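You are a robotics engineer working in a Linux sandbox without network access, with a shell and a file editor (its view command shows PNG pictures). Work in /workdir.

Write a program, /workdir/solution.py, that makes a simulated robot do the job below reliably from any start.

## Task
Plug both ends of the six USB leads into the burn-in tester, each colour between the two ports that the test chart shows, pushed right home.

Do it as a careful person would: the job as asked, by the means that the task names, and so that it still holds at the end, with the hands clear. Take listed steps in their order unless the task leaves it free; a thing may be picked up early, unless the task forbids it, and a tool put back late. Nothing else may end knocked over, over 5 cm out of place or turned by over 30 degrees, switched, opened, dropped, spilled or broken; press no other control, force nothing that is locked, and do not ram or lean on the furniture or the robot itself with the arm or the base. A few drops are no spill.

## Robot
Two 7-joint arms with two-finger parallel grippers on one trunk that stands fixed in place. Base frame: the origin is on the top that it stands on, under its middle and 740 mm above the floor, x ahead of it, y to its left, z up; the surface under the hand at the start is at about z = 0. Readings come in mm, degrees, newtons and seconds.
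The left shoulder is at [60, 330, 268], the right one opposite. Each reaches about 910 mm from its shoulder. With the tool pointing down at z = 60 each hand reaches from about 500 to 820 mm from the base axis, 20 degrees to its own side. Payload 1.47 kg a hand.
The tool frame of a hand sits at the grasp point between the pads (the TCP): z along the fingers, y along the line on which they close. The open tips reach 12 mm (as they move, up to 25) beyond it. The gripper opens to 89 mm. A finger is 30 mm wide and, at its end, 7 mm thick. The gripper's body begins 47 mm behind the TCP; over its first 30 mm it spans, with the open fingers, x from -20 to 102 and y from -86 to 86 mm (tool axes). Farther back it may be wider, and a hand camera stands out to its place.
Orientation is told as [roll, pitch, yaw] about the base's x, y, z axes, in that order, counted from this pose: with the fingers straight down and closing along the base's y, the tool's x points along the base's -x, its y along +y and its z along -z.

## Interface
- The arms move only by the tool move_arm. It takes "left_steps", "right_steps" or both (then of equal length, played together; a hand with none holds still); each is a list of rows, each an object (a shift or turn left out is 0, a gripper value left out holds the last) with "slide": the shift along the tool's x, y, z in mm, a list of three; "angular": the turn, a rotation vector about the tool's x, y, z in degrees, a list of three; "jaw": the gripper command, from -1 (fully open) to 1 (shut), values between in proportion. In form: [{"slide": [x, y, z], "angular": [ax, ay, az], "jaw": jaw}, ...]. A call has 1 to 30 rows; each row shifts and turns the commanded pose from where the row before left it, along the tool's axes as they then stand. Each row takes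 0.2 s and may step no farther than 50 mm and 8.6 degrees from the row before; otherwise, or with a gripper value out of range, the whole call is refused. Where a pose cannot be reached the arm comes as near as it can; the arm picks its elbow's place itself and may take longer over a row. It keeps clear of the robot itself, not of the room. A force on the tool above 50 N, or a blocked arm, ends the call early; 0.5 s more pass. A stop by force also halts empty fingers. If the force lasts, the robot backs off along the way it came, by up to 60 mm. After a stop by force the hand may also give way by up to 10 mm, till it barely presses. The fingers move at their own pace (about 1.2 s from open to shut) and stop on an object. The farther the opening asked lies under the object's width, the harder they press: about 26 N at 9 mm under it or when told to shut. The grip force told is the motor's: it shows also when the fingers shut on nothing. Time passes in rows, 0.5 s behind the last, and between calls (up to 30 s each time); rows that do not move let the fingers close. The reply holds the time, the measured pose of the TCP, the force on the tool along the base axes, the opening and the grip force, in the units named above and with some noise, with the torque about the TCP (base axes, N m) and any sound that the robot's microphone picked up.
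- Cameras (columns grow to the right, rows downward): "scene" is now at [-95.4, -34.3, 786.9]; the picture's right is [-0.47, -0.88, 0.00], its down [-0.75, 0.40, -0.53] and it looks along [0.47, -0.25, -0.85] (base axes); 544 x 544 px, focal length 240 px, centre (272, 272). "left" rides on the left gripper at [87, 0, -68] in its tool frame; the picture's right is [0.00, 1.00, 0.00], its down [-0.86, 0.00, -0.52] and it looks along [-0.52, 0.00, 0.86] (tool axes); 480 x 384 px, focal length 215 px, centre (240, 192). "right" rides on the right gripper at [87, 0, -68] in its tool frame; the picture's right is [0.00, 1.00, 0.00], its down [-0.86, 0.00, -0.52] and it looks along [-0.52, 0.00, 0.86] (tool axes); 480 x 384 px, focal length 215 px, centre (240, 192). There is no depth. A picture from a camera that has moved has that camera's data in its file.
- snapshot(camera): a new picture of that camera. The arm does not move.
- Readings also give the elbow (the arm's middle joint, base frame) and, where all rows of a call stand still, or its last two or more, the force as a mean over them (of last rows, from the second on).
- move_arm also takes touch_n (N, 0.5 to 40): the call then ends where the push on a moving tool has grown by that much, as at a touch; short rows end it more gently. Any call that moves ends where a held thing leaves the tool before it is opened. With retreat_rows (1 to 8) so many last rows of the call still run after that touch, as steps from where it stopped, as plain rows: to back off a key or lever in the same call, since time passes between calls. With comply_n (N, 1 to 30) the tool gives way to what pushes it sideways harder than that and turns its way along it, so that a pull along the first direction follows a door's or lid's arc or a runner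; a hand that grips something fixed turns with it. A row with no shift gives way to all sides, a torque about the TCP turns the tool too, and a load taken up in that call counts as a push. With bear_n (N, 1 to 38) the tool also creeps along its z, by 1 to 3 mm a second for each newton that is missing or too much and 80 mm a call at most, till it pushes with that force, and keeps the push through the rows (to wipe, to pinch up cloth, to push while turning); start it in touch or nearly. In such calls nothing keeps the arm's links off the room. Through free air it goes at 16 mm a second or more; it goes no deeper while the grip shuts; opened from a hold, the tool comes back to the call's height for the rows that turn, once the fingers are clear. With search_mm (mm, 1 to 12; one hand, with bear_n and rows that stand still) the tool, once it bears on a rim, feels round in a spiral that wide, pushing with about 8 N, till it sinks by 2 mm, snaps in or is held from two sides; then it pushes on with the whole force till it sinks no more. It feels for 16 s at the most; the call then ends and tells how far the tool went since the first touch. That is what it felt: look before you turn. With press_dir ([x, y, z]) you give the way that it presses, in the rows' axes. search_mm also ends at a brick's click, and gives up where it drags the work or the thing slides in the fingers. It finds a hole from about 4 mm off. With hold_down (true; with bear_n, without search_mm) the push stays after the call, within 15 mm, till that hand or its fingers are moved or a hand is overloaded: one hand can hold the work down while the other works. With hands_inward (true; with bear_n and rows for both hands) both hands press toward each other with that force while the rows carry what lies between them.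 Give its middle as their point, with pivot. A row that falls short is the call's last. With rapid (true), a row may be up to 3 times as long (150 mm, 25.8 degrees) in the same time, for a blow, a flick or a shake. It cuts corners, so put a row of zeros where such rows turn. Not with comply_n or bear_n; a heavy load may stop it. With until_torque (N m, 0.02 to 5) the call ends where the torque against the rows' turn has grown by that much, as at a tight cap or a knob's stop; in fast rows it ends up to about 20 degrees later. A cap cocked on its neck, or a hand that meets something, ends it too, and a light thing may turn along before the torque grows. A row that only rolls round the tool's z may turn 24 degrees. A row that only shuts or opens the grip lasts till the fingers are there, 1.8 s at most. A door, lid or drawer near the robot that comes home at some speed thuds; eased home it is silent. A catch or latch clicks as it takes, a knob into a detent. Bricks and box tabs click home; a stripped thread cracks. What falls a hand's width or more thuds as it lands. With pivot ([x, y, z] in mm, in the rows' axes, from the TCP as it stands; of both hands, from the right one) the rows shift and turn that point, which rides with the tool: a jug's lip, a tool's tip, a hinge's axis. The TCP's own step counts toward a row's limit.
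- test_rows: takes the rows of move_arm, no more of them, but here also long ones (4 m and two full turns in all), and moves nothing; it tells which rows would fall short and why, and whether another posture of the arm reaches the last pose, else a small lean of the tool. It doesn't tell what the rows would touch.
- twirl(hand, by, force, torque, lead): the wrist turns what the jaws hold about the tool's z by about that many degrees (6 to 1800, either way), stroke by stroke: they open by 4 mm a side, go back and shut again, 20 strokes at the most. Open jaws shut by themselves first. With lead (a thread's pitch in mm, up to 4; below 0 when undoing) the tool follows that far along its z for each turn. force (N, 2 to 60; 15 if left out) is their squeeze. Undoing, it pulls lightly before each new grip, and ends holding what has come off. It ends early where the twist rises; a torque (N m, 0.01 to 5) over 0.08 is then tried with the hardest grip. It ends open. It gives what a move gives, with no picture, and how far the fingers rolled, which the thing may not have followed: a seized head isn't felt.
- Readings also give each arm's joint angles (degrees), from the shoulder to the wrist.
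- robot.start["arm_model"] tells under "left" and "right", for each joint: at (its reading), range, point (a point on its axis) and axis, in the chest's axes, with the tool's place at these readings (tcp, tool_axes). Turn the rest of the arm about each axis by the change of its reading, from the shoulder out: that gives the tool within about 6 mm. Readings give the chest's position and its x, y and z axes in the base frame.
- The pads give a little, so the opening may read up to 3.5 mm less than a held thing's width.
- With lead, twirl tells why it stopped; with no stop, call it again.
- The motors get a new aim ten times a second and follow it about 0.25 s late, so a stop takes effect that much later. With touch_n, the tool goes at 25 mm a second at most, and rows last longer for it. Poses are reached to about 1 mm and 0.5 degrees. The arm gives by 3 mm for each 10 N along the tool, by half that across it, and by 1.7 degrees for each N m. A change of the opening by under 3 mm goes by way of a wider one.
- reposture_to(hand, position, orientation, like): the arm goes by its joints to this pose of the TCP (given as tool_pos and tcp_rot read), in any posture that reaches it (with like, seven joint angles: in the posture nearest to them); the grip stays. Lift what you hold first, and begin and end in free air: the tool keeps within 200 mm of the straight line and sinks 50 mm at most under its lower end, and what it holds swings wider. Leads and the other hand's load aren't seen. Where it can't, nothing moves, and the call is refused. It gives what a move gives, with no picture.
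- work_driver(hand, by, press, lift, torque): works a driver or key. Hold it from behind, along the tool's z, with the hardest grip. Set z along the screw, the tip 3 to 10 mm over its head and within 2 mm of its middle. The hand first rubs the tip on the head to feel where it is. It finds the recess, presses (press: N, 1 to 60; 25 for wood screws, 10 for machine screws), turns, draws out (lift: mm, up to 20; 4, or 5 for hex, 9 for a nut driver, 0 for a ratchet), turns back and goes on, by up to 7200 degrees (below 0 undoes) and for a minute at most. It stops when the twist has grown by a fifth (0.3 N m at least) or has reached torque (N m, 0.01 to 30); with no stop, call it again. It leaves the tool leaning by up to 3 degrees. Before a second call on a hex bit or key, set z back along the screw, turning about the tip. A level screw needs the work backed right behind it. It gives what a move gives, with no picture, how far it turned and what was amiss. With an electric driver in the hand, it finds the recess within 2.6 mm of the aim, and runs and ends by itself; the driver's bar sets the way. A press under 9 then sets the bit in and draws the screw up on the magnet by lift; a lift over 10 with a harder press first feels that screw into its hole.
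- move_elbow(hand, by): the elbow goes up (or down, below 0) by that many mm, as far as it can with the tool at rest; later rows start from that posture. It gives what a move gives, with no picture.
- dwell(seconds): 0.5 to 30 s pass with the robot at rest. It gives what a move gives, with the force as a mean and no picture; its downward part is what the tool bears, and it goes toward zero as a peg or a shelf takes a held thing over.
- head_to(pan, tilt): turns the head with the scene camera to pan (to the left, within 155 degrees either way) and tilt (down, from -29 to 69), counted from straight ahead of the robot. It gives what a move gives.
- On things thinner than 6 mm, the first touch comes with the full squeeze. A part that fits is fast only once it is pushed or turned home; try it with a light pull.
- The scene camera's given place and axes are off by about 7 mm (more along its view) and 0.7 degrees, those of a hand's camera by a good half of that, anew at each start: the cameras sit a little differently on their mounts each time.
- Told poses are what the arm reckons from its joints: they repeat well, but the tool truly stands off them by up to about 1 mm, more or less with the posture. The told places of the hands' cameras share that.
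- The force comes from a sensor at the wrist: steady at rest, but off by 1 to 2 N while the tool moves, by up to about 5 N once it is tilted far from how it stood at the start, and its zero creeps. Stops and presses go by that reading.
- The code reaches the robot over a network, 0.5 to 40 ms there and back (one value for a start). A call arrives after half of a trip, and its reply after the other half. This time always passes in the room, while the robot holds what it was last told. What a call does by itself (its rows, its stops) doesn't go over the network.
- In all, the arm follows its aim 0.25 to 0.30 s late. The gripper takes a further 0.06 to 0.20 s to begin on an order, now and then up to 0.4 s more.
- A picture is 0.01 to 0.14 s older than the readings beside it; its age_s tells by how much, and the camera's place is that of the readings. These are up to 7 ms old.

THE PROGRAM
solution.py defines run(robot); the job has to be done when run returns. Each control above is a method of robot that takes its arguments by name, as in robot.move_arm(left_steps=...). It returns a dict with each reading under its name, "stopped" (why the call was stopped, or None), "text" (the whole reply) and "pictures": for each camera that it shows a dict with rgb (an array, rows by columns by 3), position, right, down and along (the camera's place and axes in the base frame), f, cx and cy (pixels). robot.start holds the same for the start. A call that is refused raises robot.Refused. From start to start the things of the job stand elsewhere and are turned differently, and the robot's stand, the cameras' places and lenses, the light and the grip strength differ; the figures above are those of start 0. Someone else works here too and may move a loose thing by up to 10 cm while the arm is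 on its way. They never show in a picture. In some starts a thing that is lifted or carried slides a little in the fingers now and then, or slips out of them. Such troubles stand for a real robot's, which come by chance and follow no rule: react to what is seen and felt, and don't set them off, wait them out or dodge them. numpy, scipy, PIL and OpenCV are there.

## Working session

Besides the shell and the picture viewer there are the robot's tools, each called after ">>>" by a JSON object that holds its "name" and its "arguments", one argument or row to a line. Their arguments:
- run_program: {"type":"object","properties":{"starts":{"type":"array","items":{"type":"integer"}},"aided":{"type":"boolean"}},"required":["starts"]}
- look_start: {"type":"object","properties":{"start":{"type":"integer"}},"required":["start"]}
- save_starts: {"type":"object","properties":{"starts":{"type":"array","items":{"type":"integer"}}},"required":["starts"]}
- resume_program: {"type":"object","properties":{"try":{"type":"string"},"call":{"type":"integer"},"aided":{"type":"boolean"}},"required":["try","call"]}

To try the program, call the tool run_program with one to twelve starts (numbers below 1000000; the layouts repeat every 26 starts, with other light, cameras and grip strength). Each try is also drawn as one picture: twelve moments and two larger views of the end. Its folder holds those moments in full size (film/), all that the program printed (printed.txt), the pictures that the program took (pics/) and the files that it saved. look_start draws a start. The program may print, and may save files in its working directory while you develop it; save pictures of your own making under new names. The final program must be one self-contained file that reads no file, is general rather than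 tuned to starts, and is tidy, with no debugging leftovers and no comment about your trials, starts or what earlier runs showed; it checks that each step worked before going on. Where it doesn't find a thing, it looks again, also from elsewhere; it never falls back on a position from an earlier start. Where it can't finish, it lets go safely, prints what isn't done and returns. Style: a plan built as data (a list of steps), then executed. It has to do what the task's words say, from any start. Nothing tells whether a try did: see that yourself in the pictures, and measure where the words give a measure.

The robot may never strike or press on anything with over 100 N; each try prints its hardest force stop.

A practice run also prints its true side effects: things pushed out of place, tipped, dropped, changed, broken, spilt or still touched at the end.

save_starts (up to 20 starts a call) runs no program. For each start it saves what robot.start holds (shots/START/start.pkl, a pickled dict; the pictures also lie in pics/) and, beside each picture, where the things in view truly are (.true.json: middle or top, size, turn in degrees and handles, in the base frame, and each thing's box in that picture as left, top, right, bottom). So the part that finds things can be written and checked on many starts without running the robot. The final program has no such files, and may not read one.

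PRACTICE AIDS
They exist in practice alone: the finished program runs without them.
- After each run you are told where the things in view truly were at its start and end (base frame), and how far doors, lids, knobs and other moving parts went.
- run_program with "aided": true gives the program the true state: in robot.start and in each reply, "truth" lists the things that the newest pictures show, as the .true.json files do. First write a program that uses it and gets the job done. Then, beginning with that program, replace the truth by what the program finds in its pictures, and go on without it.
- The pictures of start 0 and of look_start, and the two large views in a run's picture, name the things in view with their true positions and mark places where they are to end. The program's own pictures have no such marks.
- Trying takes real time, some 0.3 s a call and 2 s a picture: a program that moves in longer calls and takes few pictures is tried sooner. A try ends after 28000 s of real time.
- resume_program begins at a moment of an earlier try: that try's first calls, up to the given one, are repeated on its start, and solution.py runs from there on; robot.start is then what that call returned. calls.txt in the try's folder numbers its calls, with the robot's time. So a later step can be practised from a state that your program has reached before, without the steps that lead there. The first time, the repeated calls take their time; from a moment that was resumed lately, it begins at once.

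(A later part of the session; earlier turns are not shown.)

```bash
cd /workdir; cat src/p1_base.py src/p2_kin.py src/p3_arm.py
```

```text
"""Plugs the six USB leads into the burn-in tester as the test chart shows.

The right arm does the work. Lengths are in mm, in the base frame unless said otherwise.
"""
from dataclasses import dataclass, field, replace
from itertools import product

import cv2
import numpy as np
from scipy import ndimage, sparse
from scipy.optimize import least_squares, linear_sum_assignment
from scipy.sparse.csgraph import dijkstra
from scipy.spatial.distance import cdist
from scipy.spatial.transform import Rotation

cv2.setNumThreads(1)

X, Y, Z = np.eye(3)
COLOURS = ("red", "yellow", "green", "blue", "white", "black")


@dataclass(frozen=True)
class Kind:
    """One of a lead's two plugs, and the row of ports that takes it."""
    name: str
    body: tuple    # length, width, thickness of the moulding
    shell: tuple   # the same of the metal end
    row: float     # the row's place across the tester
    labels: str


WIDE = Kind("wide", (23.0, 16.0, 8.4), (12.0, 12.0, 4.5), 24.0, "123456")
SLIM = Kind("slim", (22.0, 12.3, 7.0), (7.0, 8.3, 2.6), -24.0, "ABCDEF")
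CABLE_LENGTH = 240.0
CABLE_RADIUS = 2.0
TESTER_SIZE = np.array([240.0, 120.0, 50.0])
PORT_COLUMNS = np.arange(6) * 38.0 - 95.0
CHART_SIZE = (420.0, 305.0)
CHART_LEAN = 30.0
MAT_SIZE = np.array([340.0, 570.0])
FINGER_REACH = 25.7        # of the nearly shut fingers, beyond the TCP
FINGER_HALF_WIDTH = 15.0
CAMERA_PLACE = np.array([86.3, 0.0, -66.4])    # in the tool frame
CAMERA_AXES = np.array([[0.0, -0.857, -0.515], [1.0, 0.0, 0.0], [0.0, -0.515, 0.857]])


class Trouble(Exception):
    """A step did not work out; the text says why."""


class NoWay(Trouble):
    """The arm has no room for a move, and has not begun it."""


# ---------------------------------------------------------------- geometry

def unit(v):
    v = np.asarray(v, float)
    return v / np.maximum(np.linalg.norm(v, axis=-1, keepdims=True), 1e-9)


def norm(v):
    return np.linalg.norm(v, axis=-1)


def turn(axis, degrees):
    return Rotation.from_rotvec(np.asarray(axis) * np.radians(degrees)).as_matrix()


def rotvec(matrix):
    return Rotation.from_matrix(matrix).as_rotvec()


def heading(v):
    return float(np.degrees(np.arctan2(v[1], v[0])))


def toward(degrees):
    return np.array([np.cos(np.radians(degrees)), np.sin(np.radians(degrees)), 0.0])


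def wrap(degrees):
    return (degrees + 180.0) % 360.0 - 180.0


def box_distance(points, low, high):
    """Signed distance from points to an axis-aligned box."""
    d = np.maximum(np.asarray(low) - points, points - np.asarray(high))
    return norm(np.maximum(d, 0)) + np.minimum(d.max(-1), 0)


class Pose:
    """A frame: its origin p and its axes, the columns of R."""

    def __init__(self, p=(0, 0, 0), R=np.eye(3)):
        self.p, self.R = np.array(p, float), np.array(R, float)

    def __matmul__(self, other):
        return Pose(self.out(other.p), self.R @ other.R)

    def out(self, points):
        return np.asarray(points, float) @ self.R.T + self.p

    def into(self, points):
        return (np.asarray(points, float) - self.p) @ self.R

    def inverse(self):
        return Pose(-self.p @ self.R, self.R.T)

    def shifted(self, by):
        return Pose(self.p + by, self.R)

    def nudged(self, six):
        """Shifted (mm) and turned (degrees) along its own axes."""
        return self @ Pose(six[:3], Rotation.from_rotvec(np.radians(six[3:])).as_matrix())

    def gap(self, other):
        """Distance (mm) and angle (degrees) to another pose."""
        return float(norm(other.p - self.p)), float(np.degrees(norm(rotvec(self.R.T @ other.R))))

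    def part_way(self, other, part):
        return Pose(self.p + part * (other.p - self.p), self.R @ Rotation.from_rotvec(part * rotvec(self.R.T @ other.R)).as_matrix())

    def steps_to(self, other, mm, degrees):
        """Evenly spaced poses on the straight way to another pose, ending with it."""
        far, angle = self.gap(other)
        count = max(1, int(np.ceil(max(far / mm, angle / degrees))))
        return [self.part_way(other, k / count) for k in range(1, count)] + [other]


def subdivide(start, waypoints, mm, degrees):
    poses = [start]
    for pose in waypoints:
        poses += poses[-1].steps_to(pose, mm, degrees)
    return poses[1:]


def hand_axes(facing, lean=0.0):
    """Tool axes with the camera's side, and the tips by `lean` degrees, toward the heading `facing`."""
    return turn(Z, facing) @ turn(Y, -lean) @ np.diag([1.0, -1.0, -1.0])


def sight(target, distance, facing, slant, aside=0.0):
    """A tool pose whose camera sees a target clear of the fingers, slanting from the vertical toward `facing`."""
    axes = hand_axes(facing, slant + 15)
    return Pose(target - distance * hand_axes(facing, slant)[:, 2] + axes @ (aside * Y - CAMERA_PLACE), axes)


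class View:
    """A picture with the pose of its camera (x right, y down, z along the sight)."""

    def __init__(self, picture, shift=np.zeros(3), mount=np.zeros(6)):
        self.rgb = np.asarray(picture["rgb"], np.float32)
        self.f, self.centre = picture["f"], np.array([picture["cx"], picture["cy"]]) - 0.5
        axes = np.column_stack([picture["right"], picture["down"], picture["along"]])
        self.told = Pose(picture["position"] + shift, Rotation.from_matrix(axes).as_matrix())
        self.pose = self.told.nudged(mount)
        self.free = np.ones(self.rgb.shape[:2], np.float32)    # 0 where the hand hides the scene

    def project(self, points):
        local = self.pose.into(points)
        return self.centre + self.f * local[..., :2] / np.maximum(local[..., 2:], 1.0)

    def ray(self, pixels):
        flat = (np.asarray(pixels, float) - self.centre) / self.f
        return unit(np.concatenate([flat, np.ones_like(flat[..., :1])], -1) @ self.pose.R.T)

    def at_height(self, pixels, z):
        ray = self.ray(pixels)
        return self.pose.p + ray * (z - self.pose.p[2]) / np.minimum(ray[..., 2:], -1e-3)

    def sample(self, points, image=None):
        """The picture's (or a like-sized image's) values at a 2-D array of points."""
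        pixels = np.clip(self.project(points), -99, 9999).astype(np.float32)
        return cv2.remap(self.rgb if image is None else image, pixels, None, cv2.INTER_LINEAR)

    def shows(self, points):
        return self.sample(points, self.free) > 0.99


def grid(xs, ys, z=0.0):
    """Points laid out as an image: columns along xs, rows along ys."""
    x, y = np.meshgrid(xs, ys)
    return np.dstack([x, y, np.full_like(x, z, dtype=float)])


# ---------------------------------------------------------------- the arm's shape and the room

# Balls that cover the arm: link, the joint they are measured from, offset with all joints at zero, radius.
ARM_BALLS = (
    (1, 1, (0, -10, 0), 52), (1, 1, (0, 35, 0), 52), (2, 1, (0, 85, 0), 52), (2, 1, (0, 85, 70), 48),
    (2, 1, (0, 55, 140), 52), (2, 1, (0, 0, 180), 52), (3, 1, (15, 0, 240), 50), (3, 3, (0, 15, 0), 50),
    (3, 3, (0, -35, 0), 50), (4, 3, (0, -88, 0), 48), (4, 3, (-35, -88, 60), 45), (4, 3, (-70, -70, 120), 52),
    (4, 3, (-77, -10, 140), 52), (5, 3, (-77, 0, 200), 46), (5, 5, (0, -35, -75), 50), (5, 5, (0, -55, 0), 42),
    (6, 5, (0, 0, 0), 44), (6, 5, (-76, 0, -20), 44), (6, 5, (-76, 0, 40), 42), (6, 5, (-76, 0, 90), 42))
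SHOULDER_BALLS, WRIST_BALLS = slice(0, 7), slice(14, None)
FINGER_BALLS = 12


def hand_balls(opening):
    """Rows of centre (tool frame), radius and wanted margin of balls that cover the hand; the fingers come last."""
    half = opening / 2
    balls = [(0, 0, -112, 40, 4), (60, 0, -100, 12, 4)]
    for s in (-1, 1):
        balls += [(0, s * 20, -68, 23, 4), (0, s * (38 + 0.7 * half), -57, 19, 4), (0, s * (36 + 0.7 * half), -82, 20, 4),
                  (87, s * 8, -62, 17, 5), (87, s * 8, -76, 17, 5), (6, s * (half + 13), -32, 13, 2), (-6, s * (half + 13), -32, 13, 2)]
    for s in (-1, 1):
        for t in (-1, 1):
            balls += [(t * 12, s * (half + 3.5), 22.5, 4, 1), (t * 9, s * (half + 7), 4, 8, 1), (t * 9, s * (half + 7), -13, 8, 1)]
    return np.array(balls, float)


# Space left to the workplace on the left, from the mat's middle: near and far x, least y, height.
NEIGHBOURS = ((-48, 162, 311, 30), (-36, 160, 318, 58), (40, 160, 318, 88), (-140, 400, 328, 30), (-140, 400, 400, 85))


@dataclass
class Room:
    """What the arm has to keep clear of, as far as it has been seen."""
    mat: np.ndarray          # middle of the work mat
    floor: float = 0.0       # nothing goes lower
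    chart: Pose = None       # x along its foot, y up its face
    tester: Pose = None      # middle of its top, x along the rows, y toward the numbers
    plugged: list = field(default_factory=list)    # places of the filled ports on the tester
    other_arm: tuple = None  # centres and radii of its balls, while it is near
    shy: bool = False        # in passing, the hand also keeps clear of the leads

    @property
    def wall_y(self):
        return self.mat[1] - 347

    def distance(self, points):
        """From points to the nearest thing that stands on the bench or beside it."""
        x, y, _ = np.moveaxis(points, -1, 0)
        found = [y - self.wall_y, min(self.mat[1] + 500, 270) - y]
        found += [box_distance(points - self.mat, (near, right, -50), (far, 900, top)) for near, far, right, top in NEIGHBOURS]
        if self.chart is not None:
            local = self.chart.into(points)
            found.append(box_distance(local, (-CHART_SIZE[0] / 2, -99, -130), (CHART_SIZE[0] / 2, CHART_SIZE[1] + 5, 0)))
            found.append(box_distance(local, (-900, -99, -130), (self.chart.p[1] - self.mat[1] - 357, CHART_SIZE[1] + 5, 15)))
            found.append(self.chart.p[0] + 215 - x)
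        if self.tester is not None:
            local = self.tester.into(points)
            found.append(box_distance(local, TESTER_SIZE * (-0.5, -0.5, -2), TESTER_SIZE * (0.5, 0.5, 0)))
            found += [box_distance(local, (u - 8, v - 4, -9), (u + 8, v + 4, 27)) for u, v in self.plugged]
            if self.shy and self.plugged:
                columns = [u for u, _ in self.plugged]
                found.append(box_distance(local, (min(columns) - 25, -50, -9), (max(columns) + 25, 50, 135)))
        return np.minimum.reduce(found)

    def takes_hand(self, pose, opening):
        """Whether the hand by itself has room at a pose."""
        balls = hand_balls(opening)
        return (self.distance(pose.out(balls[:, :3])) >= balls[:, 3] + balls[:, 4]).all()


class Kinematics:
    """An arm's model. Postures are rows of seven angles in radians."""

    def __init__(self, start, side):
        model, chest = start["arm_model"][side], np.array(start["chest position"])
        self.limits = np.radians(model["range"]).T
        self._set(np.array(model["point"]) + chest, unit(model["axis"]), np.array(model["tcp"]) + chest,
                  Rotation.from_matrix(np.array(model["tool_axes"]).T).as_matrix())
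        p, R, points, axes, _ = self.forward(-np.radians([model["at"]]))
        self._set(points[0], axes[0], p[0], R[0])
        self.base, self.mirror = self.points[0] * (1, 1, 0), np.array([1, 1 if side == "right" else -1, 1])
        self.random = np.random.default_rng(0)

    def _set(self, points, axes, tcp, tool_axes):
        self.points, self.axes, self.tcp, self.tool_axes = points, axes, tcp, tool_axes
        self.skews = [np.cross(np.eye(3), a) for a in axes]

    def forward(self, q):
        """The tool's place and axes, the joints' points and axes, and each link's motion."""
        R, t = np.tile(np.eye(3), (len(q), 1, 1)), np.zeros((len(q), 3))
        sin, versin = np.sin(q)[..., None, None], 1 - np.cos(q)[..., None, None]
        points, axes, links = [], [], []
        for i, K in enumerate(self.skews):
            points.append(R @ self.points[i] + t)
            axes.append(R @ self.axes[i])
            R = R @ (np.eye(3) + sin[:, i] * K + versin[:, i] * (K @ K))
            t = points[-1] - R @ self.points[i]
            links.append((R, t))
        return R @ self.tcp + t, R @ self.tool_axes, np.stack(points, 1), np.stack(axes, 1), links

    def pose(self, q):
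        p, R = self.forward(q[None])[:2]
        return Pose(p[0], R[0])

    def solve(self, q, pose, rounds):
        """Moves postures to a pose by the least joint motion, as the arm does; also gives how far each stays off."""
        for k in range(rounds + 1):
            p, R, points, axes, _ = self.forward(q)
            error = np.hstack([(pose.p - p) / 300, rotvec(pose.R @ R.transpose(0, 2, 1))])
            if k == rounds:
                return q, norm(error) * 300
            Jt = np.concatenate([np.cross(axes, p[:, None] - points) / 300, axes], 2)
            step = (Jt @ np.linalg.solve(Jt.transpose(0, 2, 1) @ Jt + 2e-4 * np.eye(6), error[..., None]))[..., 0]
            q = np.clip(q + step / np.maximum(1, norm(step) / 0.7)[:, None], *self.limits)

    def solve_from(self, shapes, pose):
        """Like `solve`, from rough postures whose first and last joints are yet to be turned toward the pose."""
        q = shapes.copy()
        start, goal = (self.forward(q)[0] - self.base).T, (pose.p - self.base).T
        q[:, 0] = (np.arctan2(goal[1], goal[0]) - np.arctan2(start[1], start[0])) * self.mirror[1]
        _, R, _, axes, _ = self.forward(q)
        q[:, 6] = (rotvec(pose.R @ R.transpose(0, 2, 1)) * axes[:, 6]).sum(1)
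        return self.solve(q, pose, 14)

    def postures(self, pose, near, count):
        """Different postures that reach a pose, elbow up."""
        seeds = self.random.uniform(np.radians([-100, -60, -100, 60, -170, -70, -170]),
                                    np.radians([100, 60, 100, 170, 170, 120, 170]), (count, 7))
        seeds[0] = near
        seeds[1:8] = near + self.random.normal(0, 0.4, (7, 7))
        q, miss = self.solve(np.clip(seeds, *self.limits), pose, 22)
        q = q[(miss < 0.5) & (np.abs(q[:, :3]) < np.radians([115, 85, 115])).all(1) & (self.slack(q) > 4)]
        return q[np.unique(np.round(q / 0.12), axis=0, return_index=True)[1]]

    def reaches(self, poses, room, opening, count=16):
        """For each of many poses, a quick estimate of the most room that a posture has there."""
        best = np.full(len(poses), -99.0)
        index = np.repeat([i for i, pose in enumerate(poses) if room.takes_hand(pose, opening)], count).astype(int)
        if len(index):
            targets = Pose([poses[i].p for i in index], [poses[i].R for i in index])
            q = np.radians([(0, 10, bend, 140, roll, 30 if abs(roll) < 90 else -30, 0) for bend in (-45, -10, 10, 45) for roll in (-140, -30, 30, 140)])
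            q, miss = self.solve_from(np.tile(q, (len(index) // count, 1)), targets)
            np.maximum.at(best, index, np.where(miss < 0.5, np.minimum(self.clearance(q, room, opening), self.slack(q) - 6), -99))
        return best

    def balls(self, q, opening):
        """The centres, for each posture, and the radii of the balls that cover arm and hand."""
< truncated lines 334-388 >
...g):
        """Postures that lead from one posture to another through free air, the tool staying high; or None."""
        ends = np.array([start, goal])
        least, lowest = min(25.0, self.clearance(ends, room, opening).min() - 1), self.forward(ends)[0][:, 2].min() - 40

        def free(a, b):
            line = np.linspace(a, b, 2 + int(np.abs(b - a).max() / 0.06))
            p, R = self.forward(line)[:2]
            return lowest < p[:, 2].min() and p[:, 2].max() < 545 and R[:, 2, 2].max() < -0.2 and self.clearance(line, room, opening).min() >= least

        if free(start, goal):
            return [goal]
        trees = [[[start]], [[goal]]]
        for k in range(500):
            grown, other = trees[k % 2], trees[1 - k % 2]
            aim = start + self.random.random() * (goal - start) + self.random.normal(0, 0.25 + k / 400, 7)
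            aim = np.clip(aim, self.limits[0] + 0.1, self.limits[1] - 0.1)
            branch = min(grown, key=lambda path: norm(path[-1] - aim))
            aim = branch[-1] + (aim - branch[-1]) * min(1, self.random.uniform(0.3, 2) / norm(aim - branch[-1]))
            if not free(branch[-1], aim):
                continue
            grown.append(branch + [aim])
            facing = min(other, key=lambda path: norm(path[-1] - aim))
            if free(aim, facing[-1]):
                path = grown[-1] + facing[::-1]
                path, short = path[::-1] if k % 2 else path, []
                while len(path) > 1:
                    path = path[next(i for i in range(len(path) - 1, 0, -1) if i == 1 or free(path[0], path[i])):]
                    short.append(path[0])
                return short
        return None


# ---------------------------------------------------------------- moving the arm

TOOL_AT_ZERO = np.diag([-1.0, 1.0, -1.0])
FREE_HEIGHT = 280.0    # of the TCP, clear of all that is on the bench


def read_pose(reply, side):
    return Pose(reply[side + "_tool_pos"], Rotation.from_euler("xyz", reply[side + "_tcp_rot"], degrees=True).as_matrix() @ TOOL_AT_ZERO)


def pose_arguments(pose):
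    return {"position": pose.p.tolist(), "orientation": Rotation.from_matrix(pose.R @ TOOL_AT_ZERO).as_euler("xyz", degrees=True).tolist()}


def rows_along(start, poses):
    return [{"slide": a.into(b.p).tolist(), "angular": np.degrees(rotvec(a.R.T @ b.R)).tolist()}
            for a, b in zip([start] + poses, poses)]


def raised(pose, height):
    return pose.shifted(max(0.0, height - pose.p[2]) * Z)


def jaw_row(opening):
    return {"jaw": float(np.clip(1 - opening / 44.5, -1, 1))}


class Arm:
    """The right arm with its gripper and camera."""

    def __init__(self, robot, room):
        self.robot, self.room, self.reply = robot, room, robot.start
        self.model = Kinematics(robot.start, "right")
        self.aim = self.pose    # the commanded pose
        self.camera_shift = self.pose.out(CAMERA_PLACE) - robot.start["pictures"]["right"]["position"]
        self.mount = np.zeros(6)    # how the camera sits off its told pose
        self.heard = []

    @property
    def pose(self):
        return read_pose(self.reply, "right")

    @property
    def posture(self):
        return np.radians(self.reply["right_joint angles"])

    @property
    def opening(self):
        return self.reply["right_width"]

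    @property
    def force(self):
        return np.array(self.reply.get("right_mean force", self.reply["right_wrist_force"]))

    def note(self, reply):
        self.reply = reply
        if reply.get("heard"):
            self.heard.append(str(reply["heard"]))
        return reply["stopped"]

    def move(self, *waypoints, mm=35.0, degrees=8.0, touch=None, settle=0):
        """Goes straight through the waypoints at so many mm and degrees a row. Tells whether a touch ended it."""
        poses = subdivide(self.aim, waypoints, mm, degrees) + [waypoints[-1]] * settle
        options = {} if touch is None else {"touch_n": touch}
        for i in range(0, len(poses), 30):
            part = poses[i:i + 30]
            stopped = self.note(self.robot.move_arm(right_steps=rows_along(self.aim, part), **options))
            if stopped and "as much as was asked" in stopped:
                here = self.pose
                self.aim = min([self.aim] + subdivide(self.aim, part, 0.25, 0.25), key=lambda pose: np.hypot(*pose.gap(here)))
                return True
            self.aim = part[-1]
            far, angle = self.aim.gap(self.pose)
            if stopped or far > 6 + 0.4 * norm(self.force) or angle > 5:
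                self.aim = self.pose
                raise Trouble(f"the arm fell short of its way ({stopped or 'out of reach'})")
        return False

    def shift(self, by, **options):
        return self.move(self.aim.shifted(by), **options)

    def press(self, direction, newtons, rows=6, **options):
        """Bears in a direction with a force; the commanded pose is then unknown until `relax`."""
        return self.note(self.robot.move_arm(right_steps=[{}] * rows, bear_n=newtons,
                                              press_dir=(direction @ self.pose.R).tolist(), **options))

    def relax(self, unloaded):
        """Gives way till the force is about what it was in free air."""
        for _ in range(5):
            push = self.force - unloaded
            if norm(push) < 3.5:
                break
            self.note(self.robot.move_arm(right_steps=[{"slide": (push * (0.12, 0.12, 0.27) @ self.pose.R).tolist()}, {}]))
        self.aim = self.pose

    def grip(self, opening):
        self.note(self.robot.move_arm(right_steps=[jaw_row(opening)]))
        return self.opening

    def rest(self, seconds=0.5):
        self.note(self.robot.dwell(seconds=seconds))

    def grade(self, *legs):
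        return self.model.follow(self.posture[None], self.aim, legs, self.opening)[1][0]

    def ways_out(self, pose, height):
        """Ways from a pose up into the open, well away from the robot and the wall."""
        base, high = self.model.base, raised(pose, height)
        out = np.maximum(pose.p, (150, self.room.wall_y + 200, 0)) * (1, 1, 0) - base
        for reach in ((310, 480), (380, 400)):
            end = Pose(base + unit(out) * np.clip(norm(out), *reach) + high.p[2] * Z, pose.R)
            yield from ([high, end], [pose.part_way(high, 0.5), end], [end])

    def take_posture(self, goal):
        """Goes to a posture by the joints, round the things of the room."""
        route = []
        for _ in range(30):
            route = route or self.model.route(self.posture, goal, replace(self.room, shy=True), self.opening)
            if route is None:
                break
            part = 1 / (1 + int(np.abs(route[0] - self.posture)[:6].max() / 0.8))
            q = self.posture + part * (route[0] - self.posture)
            pose = self.model.pose(q)
            try:
                stopped = self.note(self.robot.reposture_to(hand="right", **pose_arguments(pose), like=np.degrees(q).tolist()))
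            except self.robot.Refused:
                break
            self.aim = self.pose if stopped else pose
            if stopped:
                raise Trouble(f"the arm was stopped ({stopped})")
            route = route[1:] if part == 1 else route
            if not route:
                return
            if np.abs(q - self.posture).max() > 0.3:
                route = []
        raise NoWay("no free way for the arm")

    def plan_entry(self, pose, legs, height):
        """The grade, the posture in the open and the way from there that suit a pose and the legs after it best."""
        model, shy, best = self.model, replace(self.room, shy=True), (-np.inf, -1.0, None, None)
        if not all(room.takes_hand(p, self.opening) for poses, room in [([pose], shy), *legs] for p in poses):
            return best[1:]
        q = model.postures(pose, self.posture, 400)
        grade = model.follow(q, pose, [([pose], shy), *legs], self.opening)[1]
        q, grade = q[grade >= 0], grade[grade >= 0]
        for way in self.ways_out(pose, height) if len(q) else ():
            outside, onward = model.follow(q, pose, [(way, shy)], self.opening)
            whole = np.minimum.reduce([grade, onward, model.clearance(outside, shy, self.opening)])
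            merit = np.minimum(whole, 16) - 100 * (whole < 0) - 0.8 * norm(outside - self.posture) - model.swivel(q) / 40
            i = np.argmax(merit)
            if merit[i] > best[0]:
                best = merit[i], whole[i], outside[i], way[::-1] + [pose]
            if best[1] >= min(10, grade.max() - 1):
                break
        return best[1:]

    def go(self, pose, *legs, height=FREE_HEIGHT, least=0):
        """Goes to a pose in free air, in a posture from which it can go on along the legs with at least some grade."""
        shy, plan = replace(self.room, shy=True), None
        ways = [[pose], [raised(self.aim, height), raised(pose, height), pose]]
        if not shy.takes_hand(pose, self.opening):
            raise NoWay("no room for the hand")
        for attempt in range(4):
            grades = [self.grade((way, shy), *legs) for way in ways]
            way = ways[np.argmax(np.minimum(grades, 10))]
            if max(grades) < 10:
                plan = plan or self.plan_entry(pose, legs, height)
            if max(grades) >= (10 if plan is None else max(least, plan[0] - 4) if attempt == 0 else 0):
                return self.move(*way, mm=48, settle=2)
            if plan[0] < least:
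                break
            self.move(*max(self.ways_out(self.aim, height), key=lambda out: min(self.grade((out, self.room)), 10)), mm=48)
            self.take_posture(plan[1])
            ways = [[pose], plan[2]]
        raise NoWay("the arm cannot get there")

    def look(self):
        view = View(self.robot.snapshot(camera="right")["pictures"]["right"], self.camera_shift, self.mount)
        half = self.opening / 2
        for s in (-1, 1):
            for near, far, low, high, x in ((-1.5, 9, 5, 28, 17), (-1.5, 16, -25, 12, 17), (-1.5, 22, -45, -17, 21), (10, 75, -55, -26, 18)):
                corners = [(a, s * (half + b), c) for a in (-x, x) for b in (near, far) for c in (low, high)]
                cv2.fillConvexPoly(view.free, cv2.convexHull(view.project(self.pose.out(corners)).astype(np.int32)), 0)
        view.free[335:] = 0
        return view


class LeftHand:
    """The left hand, which holds a lead by the front of its slim plug. Its poses are told as those of that plug."""

    GRIP = Pose((FINGER_HALF_WIDTH - 4.5, 9 - FINGER_REACH, 0), np.column_stack([X, -Z, Y]))    # in the plug's frame
    HEIGHT = 440.0
    PARKED = 15.0    # the arm's heading when it is out of the way

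    def __init__(self, arm):
        self.arm, self.robot, self.model = arm, arm.robot, Kinematics(arm.robot.start, "left")
        self.aim = self.pose

    @property
    def pose(self):
        return read_pose(self.arm.reply, "left") @ self.GRIP.inverse()

    @property
    def opening(self):
        return self.arm.reply["left_width"]

    @property
    def force(self):
        return np.array(self.arm.reply["left_wrist_force"])

    def station(self, place, height=HEIGHT, dip=0.0, reach=(560, 850)):
        """The pose over a place, or as near as suits the arm, with the arm pointing straight at it."""
        out = (place - self.model.base) * (1, 1, 0)
        return Pose(self.model.base + unit(out) * np.clip(norm(out), *reach) + height * Z, turn(Z, heading(out) - 90) @ turn(Y, dip))

    def drawn_in(self, bearing):
        return self.station(self.model.base + toward(bearing), 510, reach=(440, 440))

    def bearing(self, pose):
        return heading(pose.p - self.model.base)

    def posture(self, pose):
        tool = pose @ self.GRIP
        return self.model.solve_from(np.radians([[0, 10, 0, 125, 0, -50 - 100 * tool.R[2, 2], 0]]), tool)[0][0]

    def shape(self, *poses):
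        """Balls that cover the arm at all of these poses."""
        centres, radii = self.model.balls(np.array([self.posture(pose) for pose in poses]), 12.0)
        return centres.reshape(-1, 3), np.tile(radii, len(poses))

    def _note(self, reply, aim):
        stopped, self.aim = self.arm.note(reply), aim
        if stopped or aim.gap(self.pose)[0] > 10 + norm(self.force):
            self.aim = self.pose
            raise Trouble(f"the left arm fell short of its way ({stopped or 'out of reach'})")

    def rows(self, poses):
        return rows_along(self.aim @ self.GRIP, [pose @ self.GRIP for pose in poses])

    def move(self, *waypoints, mm=35.0):
        poses = subdivide(self.aim, waypoints, mm, 7) + [waypoints[-1]]
        for i in range(0, len(poses), 30):
            self._note(self.robot.move_arm(left_steps=self.rows(poses[i:i + 30])), poses[i:i + 30][-1])

    def move_with_right(self, pose, waypoints, mm=18.0):
        """Goes to a pose while the right hand goes through its waypoints."""
        arm = self.arm
        right = subdivide(arm.aim, waypoints, mm, 7)
        left = [self.aim.part_way(pose, (k + 1) / len(right)) for k in range(len(right))]
        for i in range(0, len(right), 30):
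            reply = self.robot.move_arm(left_steps=self.rows(left[i:i + 30]), right_steps=rows_along(arm.aim, right[i:i + 30]))
            arm.aim = read_pose(reply, "right") if reply["stopped"] else right[i:i + 30][-1]
            self._note(reply, left[i:i + 30][-1])

    def grip(self, opening):
        self._note(self.robot.move_arm(left_steps=[jaw_row(opening)]), self.aim)
        return self.opening

    def swing(self, pose):
        """Goes to a pose by the joints, which also sets the elbow upright."""
        self._note(self.robot.reposture_to(hand="left", **pose_arguments(pose @ self.GRIP), like=np.degrees(self.posture(pose)).tolist()), pose)

    def glide(self, *postures):
        """Goes by rows the way that the hand takes when the joints turn evenly from each posture to the next."""
        line = np.concatenate([np.linspace(a, b, 5)[1:] for a, b in zip(postures, postures[1:])])
        self.move(*(self.model.pose(q) @ self.GRIP.inverse() for q in line), mm=44)

    def get_ready(self):
        self.grip(24)
        self.move(Pose((420, 120, 440), self.aim.R), mm=44)
        self.glide(np.radians(self.arm.reply["left_joint angles"]), self.posture(self.drawn_in(self.PARKED)))
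        self.swing(self.drawn_in(self.PARKED))

    def way_in(self, pose):
        """The poses by which it comes to a station, and leaves it."""
        return [self.drawn_in(self.bearing(pose) + 25), self.drawn_in(self.bearing(pose)), pose @ Pose(-40 * Y), pose]

    def come(self, pose):
        _, drawn_in, before, _ = self.way_in(pose)
        self.swing(drawn_in)
        self.move(before, mm=44)
        self.move(pose, mm=15)

    def park(self):
        _, drawn_in, before, _ = self.way_in(self.aim)
        self.move(before, before, drawn_in, mm=44)
        self.swing(self.drawn_in(self.PARKED))
        self.arm.room.other_arm = None
```

```bash
cd /workdir; sed -n 146,205p src/p2_kin.py
```

```text
    def balls(self, q, opening):
        """The centres, for each posture, and the radii of the balls that cover arm and hand."""
        p, R, _, _, links = self.forward(q)
        hand = hand_balls(opening)
        arm = [links[link - 1][0] @ (self.points[joint] + self.mirror * offset) + links[link - 1][1] for link, joint, offset, _ in ARM_BALLS]
        centres = np.concatenate([np.stack(arm, 1), hand[:, :3] @ R.transpose(0, 2, 1) + p[:, None]], 1)
        return centres, np.r_[[ball[3] for ball in ARM_BALLS], hand[:, 3]]

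    def clearance(self, q, room, opening):
        """How much room each posture has left beyond the wanted margins (below 0: too little)."""
        centres, radii = self.balls(q, opening)
        padded = radii + np.r_[[0] * 4, [14] * (len(ARM_BALLS) - 7), [6] * 3, hand_balls(opening)[:, 4]]
        outer, outer_radii = centres[:, WRIST_BALLS], radii[WRIST_BALLS]
        column = np.dstack([outer[..., :2] - self.base[:2], np.maximum(outer[..., 2] - self.points[0][2], 0)])
        among = norm(outer[:, :, None] - centres[:, None, SHOULDER_BALLS]) - radii[SHOULDER_BALLS]
        above = centres[..., 2] - room.floor - padded
        found = [room.distance(centres) - padded,
                 above - 25 if room.shy else above[:, :-FINGER_BALLS],
                 norm(column) - outer_radii - 64,
                 among.min(2) - outer_radii - 32,
                 box_distance(centres, (-110, -25, 0), (-25, 25, 900)) - padded - 10,
                 box_distance(centres, (-60, -45, 0), (45, 45, 130)) - padded - 5]
        if room.other_arm is not None:
            between = cdist(centres.reshape(-1, 3), room.other_arm[0]).reshape(*centres.shape[:2], -1) - room.other_arm[1] - padded[:, None]
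            between[:, -FINGER_BALLS:, -FINGER_BALLS:] += 20
            found.append(between.min(2) - (8 if room.shy else 0))
        return np.minimum.reduce([d.min(1) for d in found])

    def swivel(self, q):
        """How far the elbow stands out to the side."""
        points = self.forward(q)[2] - self.base
        return np.abs((points[:, 3] * unit(np.cross(points[:, 5], Z))).sum(1))

    def slack(self, q):
        """Degrees to the nearest joint limit."""
        return np.degrees(np.minimum(q - self.limits[0], self.limits[1] - q).min(-1))

    def follow(self, q, start, legs, opening):
        """Plays a way from each of some postures. Gives the last postures and a grade: below 0 it fails.

        A leg of the way is a list of poses and the room as it will be by then.
        """
        q, grade = q.copy(), np.full(len(q), 30.0)
        for waypoints, room in legs:
            alive = np.flatnonzero(grade >= 0)
            if not len(alive):
                break
            trail, marks = [q[alive]], [grade[alive]]
            for start in subdivide(start, waypoints, 30, 8):
                reached, miss = self.solve(trail[-1], start, 2)
                marks += [30 - 15 * miss, 38 - np.degrees(np.abs(reached - trail[-1]).max(1)), self.slack(reached) - 4]
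                trail.append(reached)
            clear = self.clearance(np.concatenate(trail[1:]), room, opening).reshape(-1, len(alive)).min(0)
            q[alive], grade[alive] = trail[-1], np.minimum.reduce([*marks, np.minimum(3 * clear, 8 + clear)])
        return q, grade

    def route(self, start, goal, room, opening):
        """Postures that lead from one posture to another through free air, the tool staying high; or None."""
        ends = np.array([start, goal])
        least, lowest = min(25.0, self.clearance(ends, room, opening).min() - 1), self.forward(ends)[0][:, 2].min() - 40
```

```bash
cd /workdir; cat src/p4_tester.py src/p5_room.py src/p7_survey.py src/p8_skills.py
```

```text
# ---------------------------------------------------------------- seeing the tester, the chart and the bench

# The strokes of the tester's labels, about each label's middle.
GLYPHS = {
    "1": ([(-4.5, 4.8), (0.3, 7.3), (0.3, -7)], [(-4.2, -7.1), (4.8, -7.1)]),
    "2": ([(-4.2, 4.7), (-2.7, 7), (0, 7.6), (3, 6.8), (4, 4.2), (2.7, 1.2), (-3, -3.5), (-4.7, -7), (4.7, -7)],),
    "3": ([(-4.2, 5), (-2.5, 7.2), (0, 7.6), (3, 6.8), (3.8, 4.2), (2.5, 1.5), (-0.8, 0.4), (2.8, -0.7), (4.2, -3.5),
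           (3, -6.5), (0, -7.3), (-3, -6.6), (-4.5, -4.3)],),
    "4": ([(2.5, -7), (2.5, 7.3), (1.6, 7.3), (-5.3, -3.5), (5.5, -3.5)],),
    "5": ([(4, 7.4), (-3.6, 7.4), (-4.1, 0.8), (0.5, 1.8), (3.5, 0.5), (4.5, -2.5), (3.3, -6.2), (0, -7.3), (-3, -6.6), (-4.3, -4.6)],),
    "6": ([(3.8, 5.5), (2.5, 7.2), (0, 7.6), (-3, 6), (-4.3, 1), (-4, -4), (-2.3, -6.7), (0, -7.3), (3, -6.2), (4.2, -2.8),
           (3.2, 0.5), (0.3, 1.6), (-3.8, -0.8)],),
    "A": ([(-5.8, -7), (-0.1, 7.3), (1.2, 7.3), (6.8, -7)], [(-3.5, -2.7), (4.5, -2.7)]),
    "B": ([(-5.2, 0.3), (3, 0.3), (5.3, 2), (5.7, 4.5), (4.5, 6.7), (2, 7.5), (-5.2, 7.5), (-5.2, -7.1), (3, -7.1), (5.7, -6),
           (6.6, -3.4), (5.6, -0.8), (3, 0.3)],),
    "C": ([(6.3, 4.8), (4.2, 7), (0.7, 7.7), (-3, 6.7), (-5.5, 3.8), (-6.2, 0), (-5.5, -3.6), (-3, -6.4), (0.7, -7.3),
           (4.3, -6.5), (6.6, -4)],),
    "D": ([(-5.5, 7.4), (-5.5, -7.1), (0.5, -7.1), (3.8, -6), (5.9, -3.3), (6.5, 0.2), (5.9, 3.6), (3.8, 6.3), (0.5, 7.4), (-5.5, 7.4)],),
    "E": ([(5.5, 7.4), (-5, 7.4), (-5, -7.1), (6, -7.1)], [(-5, 0.3), (4.8, 0.3)]),
    "F": ([(5.2, 7.4), (-4.5, 7.4), (-4.5, -7)], [(-4.5, -0.6), (4.9, -0.6)]),
}
LABEL_ROW = 45.0


def face_grid(scale, margin=0.0):
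    """Points of the tester's top, `scale` to the mm."""
    half = TESTER_SIZE[:2] / 2 + margin
    return grid(np.arange(-half[0], half[0] + 1e-6, 1 / scale), np.arange(-half[1], half[1] + 1e-6, 1 / scale))


def draw_face(scale, blur):
    """The ink on the tester's top, on `face_grid(scale)`."""
    fine = 8
    ink = np.zeros((int(TESTER_SIZE[1]) * fine + 1, int(TESTER_SIZE[0]) * fine + 1), np.uint8)

    def pixels(points):
        return np.round((np.array(points) + TESTER_SIZE[:2] / 2) * fine).astype(np.int32)

    for kind in (WIDE, SLIM):
        half = np.array(kind.shell[1:]) / 2 + 0.6
        for u, label in zip(PORT_COLUMNS, kind.labels):
            strokes = [pixels(np.array(stroke) + (u, np.sign(kind.row) * LABEL_ROW)) for stroke in GLYPHS[label]]
            cv2.polylines(ink, strokes, False, 255, int(3.1 * fine))
            cv2.rectangle(ink, pixels((u, kind.row) - half).tolist(), pixels((u, kind.row) + half).tolist(), 255, -1)
    every = int(round(fine / scale))
    return np.ascontiguousarray(cv2.GaussianBlur(ink.astype(np.float32) / 255, (0, 0), blur * fine)[::every, ::every])


COARSE_FACE, FINE_FACE = draw_face(0.5, 2.0), draw_face(2, 0.6)


def inkiness(rgb, size):
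    """0 on a plain ground and toward 1 on dark marks narrower than `size` pixels."""
    light = rgb.max(2)
    ground = cv2.morphologyEx(cv2.blur(light, (3, 3)), cv2.MORPH_CLOSE, np.ones((size, size), np.uint8))
    return np.clip(1 - (light + 8) / (ground + 8), 0, 1)


def peak(scores):
    """The best score and its column and row, to a fraction of a pixel."""
    _, best, _, (c, r) = cv2.minMaxLoc(scores)
    place = np.array([c, r], float)
    if 0 < c < scores.shape[1] - 1 and 0 < r < scores.shape[0] - 1:
        for axis, (a, b) in enumerate(((scores[r, c - 1], scores[r, c + 1]), (scores[r - 1, c], scores[r + 1, c]))):
            place[axis] += 0.5 * (b - a) / max(2 * best - a - b, 1e-6)
    return best, place


def search_tester(view, centre, reach, headings):
    """The tester's rough pose within reach of a place, and how well it matches (0 to 1)."""
    span = np.arange(-reach - 130, reach + 130.1, 2.0)
    points = grid(span + centre[0], span + centre[1], TESTER_SIZE[2])
    ink = cv2.GaussianBlur(inkiness(view.sample(points), 7) * cv2.erode(view.sample(points, view.free), np.ones((5, 5))), (0, 0), 0.8)
    middle, found = (len(span) - 1) / 2, []
    for angle in headings:
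        turned = cv2.warpAffine(ink, cv2.getRotationMatrix2D((middle, middle), float(angle), 1), ink.shape)
        turned[::7, ::7] += 0.05    # keeps blank stretches from matching by chance
        score, place = peak(cv2.matchTemplate(turned, COARSE_FACE, cv2.TM_CCOEFF_NORMED))
        offset = turn(Z, angle) @ np.r_[(place - middle) * 2 + TESTER_SIZE[:2] / 2, 0]
        found.append((Pose(offset + (centre[0], centre[1], TESTER_SIZE[2]), turn(Z, angle)), score))
    return max(found, key=lambda pair: pair[1])


def match_marks(view, tester, reach):
    """Labels and ports found within reach of where they should be: their places on the tester and their pixels."""
    scale, margin = 2, 12
    points = tester.out(face_grid(scale, margin))
    ink, shown = inkiness(view.sample(points), 19), view.shows(points)
    places, pixels = [], []
    for u in PORT_COLUMNS:
        for v, half_u, half_v in ((LABEL_ROW, 11, 11), (-LABEL_ROW, 11, 11), (WIDE.row, 10, 6), (SLIM.row, 9, 5)):
            c, r = int((u - half_u + 120) * scale), int((v - half_v + 60) * scale)
            w, h, spare = 2 * half_u * scale + 1, 2 * half_v * scale + 1, reach * scale
            c1, r1 = c + margin * scale, r + margin * scale
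            if not shown[r1:r1 + h, c1:c1 + w].all():
                continue
            window = ink[r1 - spare:r1 + h + spare, c1 - spare:c1 + w + spare]
            score, place = peak(cv2.matchTemplate(window, FINE_FACE[r:r + h, c:c + w], cv2.TM_CCOEFF_NORMED))
            if score > (0.78 if half_v > 10 else 0.88) and np.abs(place - spare).max() < spare and window.max() > 0.3:
                places.append((u, v, 0.0))
                pixels.append(view.project(tester.out(np.r_[(u, v) + (place - spare) / scale, 0])))
    return np.reshape(places, (-1, 3)), np.reshape(pixels, (-1, 2))


def fit_tester(views, tester, mount=None):
    """Refines the tester's pose on its marks, and the camera's mount with it if one is given.

    Gives the pose, the mount and the number of marks that agree.
    """
    free_mount, agree = mount is not None, 0
    for reach in (8, 3):
        marks = [match_marks(view, tester, reach) for view in views]
        if sum(len(places) for places, _ in marks) < 4:
            return tester, mount, 0

        def misses(x):
            pose = tester.nudged(x[:6])
            if free_mount:
                for view in views:
                    view.pose = view.told.nudged(x[6:])
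            return np.concatenate([view.project(pose.out(places)) - pixels for view, (places, pixels) in zip(views, marks)])

        def residuals(x):
            pose = tester.nudged(x[:6])
            upright = np.r_[(pose.p[2] - TESTER_SIZE[2] - 0.3) / 0.8, pose.R[:2, 2] / 0.006]
            return np.r_[misses(x).ravel() / 0.3, upright, x[6:] / np.repeat([4.0, 0.5], 3)[:len(x) - 6]]

        x = least_squares(residuals, np.r_[np.zeros(6), mount if free_mount else []], loss="soft_l1", f_scale=1.5).x
        agree = int((norm(misses(x)) < 1.2).sum())
        tester, mount = tester.nudged(x[:6]), x[6:] if free_mount else None
    return tester, mount, agree


def find_mat(views):
    """The middle of the grey work mat, from the edges that it and the green mat make with the wooden bench."""
    step, (depth, width) = 3.0, MAT_SIZE / 2
    xs, ys = np.arange(-150, 900, step), np.arange(-1100, 900, step)
    x, y, _ = np.moveaxis(grid(np.arange(-210, 210.1, step), np.arange(-600, 600.1, step)), -1, 0)
    wood = (y > -width - 54) & ~((np.abs(x) < depth) & ((np.abs(y) < width) | (y > width + 22)))
    pattern, scores = np.gradient(cv2.GaussianBlur(wood.astype(np.float32), (0, 0), 1.5)), 0
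    for view in views:
        rgb = view.sample(grid(xs, ys)) + 10
        shown = cv2.erode(view.sample(grid(xs, ys), view.free), np.ones((7, 7)))
        warmth = cv2.GaussianBlur(np.log(rgb[..., 0] / rgb[..., 2]), (0, 0), 1)
        for slope, wanted in zip(np.gradient(warmth), pattern):
            scores = scores + cv2.matchTemplate(np.clip(slope, -0.15, 0.15) * shown, wanted, cv2.TM_CCORR)
    score, (column, row) = peak(scores)
    return np.array([xs[0] + 210 + column * step, ys[0] + 600 + row * step, 0.0]), score


CHART_COLUMNS = (np.arange(6) - 2.5) * 61.0
CHART_ROWS = {WIDE: (244.0, 221.5), SLIM: (134.0, 155.0)}    # heights of a row's labels and of its coloured blocks


def chart_pose(foot, angle=0.0):
    return Pose(foot, turn(Z, angle - 90) @ turn(X, 90 - CHART_LEAN))


def find_chart(view, near):
    """The chart's pose, from its two rows of labels, and how well they match (0 to 1)."""
    ink = np.zeros((640, 1440), np.uint8)
    for kind, (height, _) in CHART_ROWS.items():
        for u, label in zip(CHART_COLUMNS, kind.labels):
            strokes = [np.int32((np.array(stroke) * 1.22 + (u + 180, height - 106)) * 4) for stroke in GLYPHS[label]]
            cv2.polylines(ink, strokes, False, 255, 15)
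    ink = cv2.GaussianBlur(ink.astype(np.float32), (0, 0), 6)[::8, ::8]
    rows = np.flatnonzero(ink.max(1) > 20)
    points, found = grid(np.arange(-300, 300, 2.0), 106 + 2.0 * rows), []
    for back in np.arange(-60, 61, 2.0):
        for angle in np.arange(-8, 8.1, 1.0):
            pose = chart_pose(near + back * X, angle)
            light = view.sample(pose.out(points)).max(2) + 10
            score, (column, _) = peak(cv2.matchTemplate(-light / cv2.blur(light, (31, 1)), ink[rows], cv2.TM_CCOEFF_NORMED))
            found.append((pose.shifted(pose.R[:, 0] * (2 * column - 120)), score))
    return max(found, key=lambda pair: pair[1])


def read_chart(view, chart):
    """For each colour and kind of plug the column of its port, or None if the picture leaves a doubt."""
    inks = np.log([(1.5, 0.38, 0.36), (1.6, 1.3, 0.45), (0.38, 0.9, 0.48), (0.38, 0.62, 1.1), (1.6, 1.5, 1.45), (0.33, 0.32, 0.32)])
    ports = {}
    for kind, (label_height, height) in CHART_ROWS.items():
        patch = grid(np.arange(-5, 5.1), np.arange(-1.5, 1.6))
        blocks = [chart.out(patch + (u, height, 0)) for u in CHART_COLUMNS]
        grounds = [chart.out(patch + (u + 24, label_height, 0)) for u in CHART_COLUMNS]
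        if not all(view.shows(points).all() for points in blocks + grounds):
            return None
        seen = np.log([view.sample(a).mean((0, 1)) / view.sample(b).mean((0, 1)) + 0.05 for a, b in zip(blocks, grounds)])
        unlike = norm(inks[:, None] - seen)
        columns = linear_sum_assignment(unlike)[1]
        if (unlike.argmin(0)[columns] != np.arange(6)).any():
            return None
        ports.update({(colour, kind): int(column) for colour, column in zip(COLOURS, columns)})
    return ports


# ---------------------------------------------------------------- getting to know the workplace

class Bench:
    """The workplace as the right hand's camera finds it."""

    def __init__(self, robot):
        self.robot = robot
        self.mat, _ = find_mat([View(picture) for picture in robot.start["pictures"].values()])
        self.room = Room(self.mat, floor=60.0, chart=chart_pose(self.mat + 180 * X))
        self.arm = Arm(robot, self.room)
        self.left = LeftHand(self.arm)
        self.columns = None

    def photograph(self, choices):
        """Takes pictures from the first of some series of poses that the arm has room for."""
        for poses in choices:
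            try:
                self.arm.go(poses[0], (poses, replace(self.room, shy=True)))
            except NoWay:
                continue
            views = [self.arm.look()]
            for pose in poses[1:]:
                self.arm.move(pose, mm=48, settle=2)
                views.append(self.arm.look())
            return views
        raise NoWay("no room for the camera")

    def read_chart(self):
        for aside in (0, 60, -60):
            middle = self.room.chart.out((0, 170, 0))
            view, = self.photograph([sight(middle, 300, 0, slant, aside)] for slant in (35, 20, 5))
            chart, score = find_chart(view, self.mat + 190 * X)
            self.columns = read_chart(view, chart) if score > 0.3 else None
            if self.columns:
                self.room.chart = chart
                return
        raise Trouble("the chart cannot be read")

    def find_tester(self):
        self.arm.grip(0)
        self.arm.shift(max(0, 390 - self.arm.aim.p[2]) * Z)
        for place in (self.mat, self.mat + 120 * Y, self.mat - 120 * Y):
            view, = self.photograph([sight(place, 400, 0, slant)] for slant in (-10, -25))
            tester, score = search_tester(view, place, 170, range(-150, -29, 3))
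            if score > 0.4:
                self.room.tester, self.room.floor = tester, 0.0
                return
        raise Trouble("the tester is not to be seen")

    def calibrate(self):
        """Finds how the camera sits on the hand, from the tester's marks seen from several sides."""
        views = []
        for distance, facing, slant, aside in ((200, 0, -30, 0), (170, 0, 15, 0), (160, 50, -5, 40), (190, 90, -20, 0),
                                               (160, -50, -5, -40), (190, -90, -20, 0), (260, 0, -10, 0)):
            try:
                views += self.photograph([[sight(self.room.tester.p, distance, facing, slant, aside)]])
            except NoWay:
                continue
        tester = self.room.tester
        for _ in range(2):
            tester, self.arm.mount, agree = fit_tester(views, tester, self.arm.mount)
        if agree < 40:
            raise Trouble("the tester's marks are not clear")
        self.room.tester, self.tint = tester, camera_tint(views, self.mat)

    def evidence(self, view, colour):
        view.bench = bench_pixels(view, self.room)
        return Evidence(view, likeness(view, colour, self.tint, 40))

    def survey_leads(self, colours):
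        views = []
        for offset in ((200, 170), (30, 170), (-150, 170), (-150, -170), (30, -170), (200, -170)):
            try:
                views += self.photograph([sight(self.mat + (*offset, 0), 320, 0, slant, aside)] for slant in (0, -15, -30, -40) for aside in (0, -60))
            except NoWay:
                continue
        for view in views:
            view.bench = bench_pixels(view, self.room)
        return find_leads(views, colours, self.tint, self.room)

    def locate_plug(self, colour, kind, views, near, reach, heights, turns=LYING, flatness=0.0):
        span = np.arange(-reach, reach + 1, 2.0)
        points = np.stack([grid(span + near[0], span + near[1], z) for z in np.arange(*heights, 2.0)])
        return find_plug([self.evidence(view, colour) for view in views], kind, points, turns, flatness)

    def views_of(self, target, distance, slants, count, height=FREE_HEIGHT):
        """Pictures of a place from several directions, at these angles from the vertical."""
        arm, shy, outward = self.arm, replace(self.room, shy=True), heading(target - self.arm.model.base)
        choices, views, taken = [], [], []
        for slant, side in product(slants, range(0, 360, 30)):
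            direction = turn(Z, outward + side) @ turn(Y, slant) @ Z
            if self.room.distance(target + np.outer(np.arange(20, distance, 10), direction)).min() < 5:
                continue
            for far, facing, lean in product((1, 1.3), (0, -35, 35, -70, 70), (0, -15, 15, -30)):
                axes = hand_axes(outward + facing, lean)
                right, down, along = -direction @ axes @ CAMERA_AXES
                pose = Pose(target + far * distance * direction - axes @ CAMERA_PLACE, axes)
                if abs(right) < 0.7 * along and -0.6 * along < down < 0.4 * abs(right) - 0.12 * along and shy.takes_hand(pose, arm.opening):
                    choices.append((pose, direction, 40 * far + abs(facing) / 10))

        def merit(choice):
            pose, direction, cost = choice
            return min([50] + [60 * norm(direction - other) for other in taken]) - cost - np.dot(arm.aim.gap(pose), (0.02, 0.1))

        while choices and len(views) < count:
            choices.sort(key=merit, reverse=True)
            chosen = next((choice for choice in choices[:40] if arm.grade(([choice[0]], shy)) >= 3), None)
            try:
                if chosen:
                    arm.move(chosen[0], mm=48, settle=2)
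                else:
                    chosen = choices[0]
                    arm.go(chosen[0], height=height, least=3)
            except NoWay:
                choices = [choice for choice in choices if norm(choice[0].p - chosen[0].p) > 25]
                continue
            views.append(arm.look())
            taken.append(chosen[1])
            choices = [choice for choice in choices if norm(choice[1] - chosen[1]) > 0.25]
        if len(views) < 2:
            raise NoWay("no room for the camera")
        return views


# ---------------------------------------------------------------- handling plugs

LOW_CORNER = np.array([-FINGER_HALF_WIDTH, 0.0, FINGER_REACH])    # of the fingers, in the tool frame


def rear_grip(angle, free):
    """The tool in a plug's frame, holding it from behind at an angle and leaving so much of the body's front free."""
    axes = hand_axes(0, 90 - angle)
    back = free + 2 * FINGER_HALF_WIDTH * max(np.sin(np.radians(angle)), 0)
    return Pose((-back, 0, np.interp(angle, (0, 20), (-13, -7))) - axes @ LOW_CORNER, axes)


def port_pose(tester, kind, column):
    """The pose of a plug that sits home in a port, its z toward the tester's nearer side."""
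    outward = np.sign(kind.row) * Y
    return tester @ Pose((PORT_COLUMNS[column], kind.row, 1.0), np.column_stack([-Z, np.cross(outward, -Z), outward]))


def squared(held):
    """A plug's pose in the tool frame once the fingers have shut on its sides."""
    along = unit(held.R[:, 0] * (1, 0, 1))
    across = np.sign(held.R[1, 1]) * Y
    return Pose(held.p * (1, 0, 1), np.column_stack([along, across, np.cross(along, across)]))


def about(point, degrees):
    """A turn about the vertical through a point."""
    return Pose(point, turn(Z, degrees)) @ Pose(-point)
```

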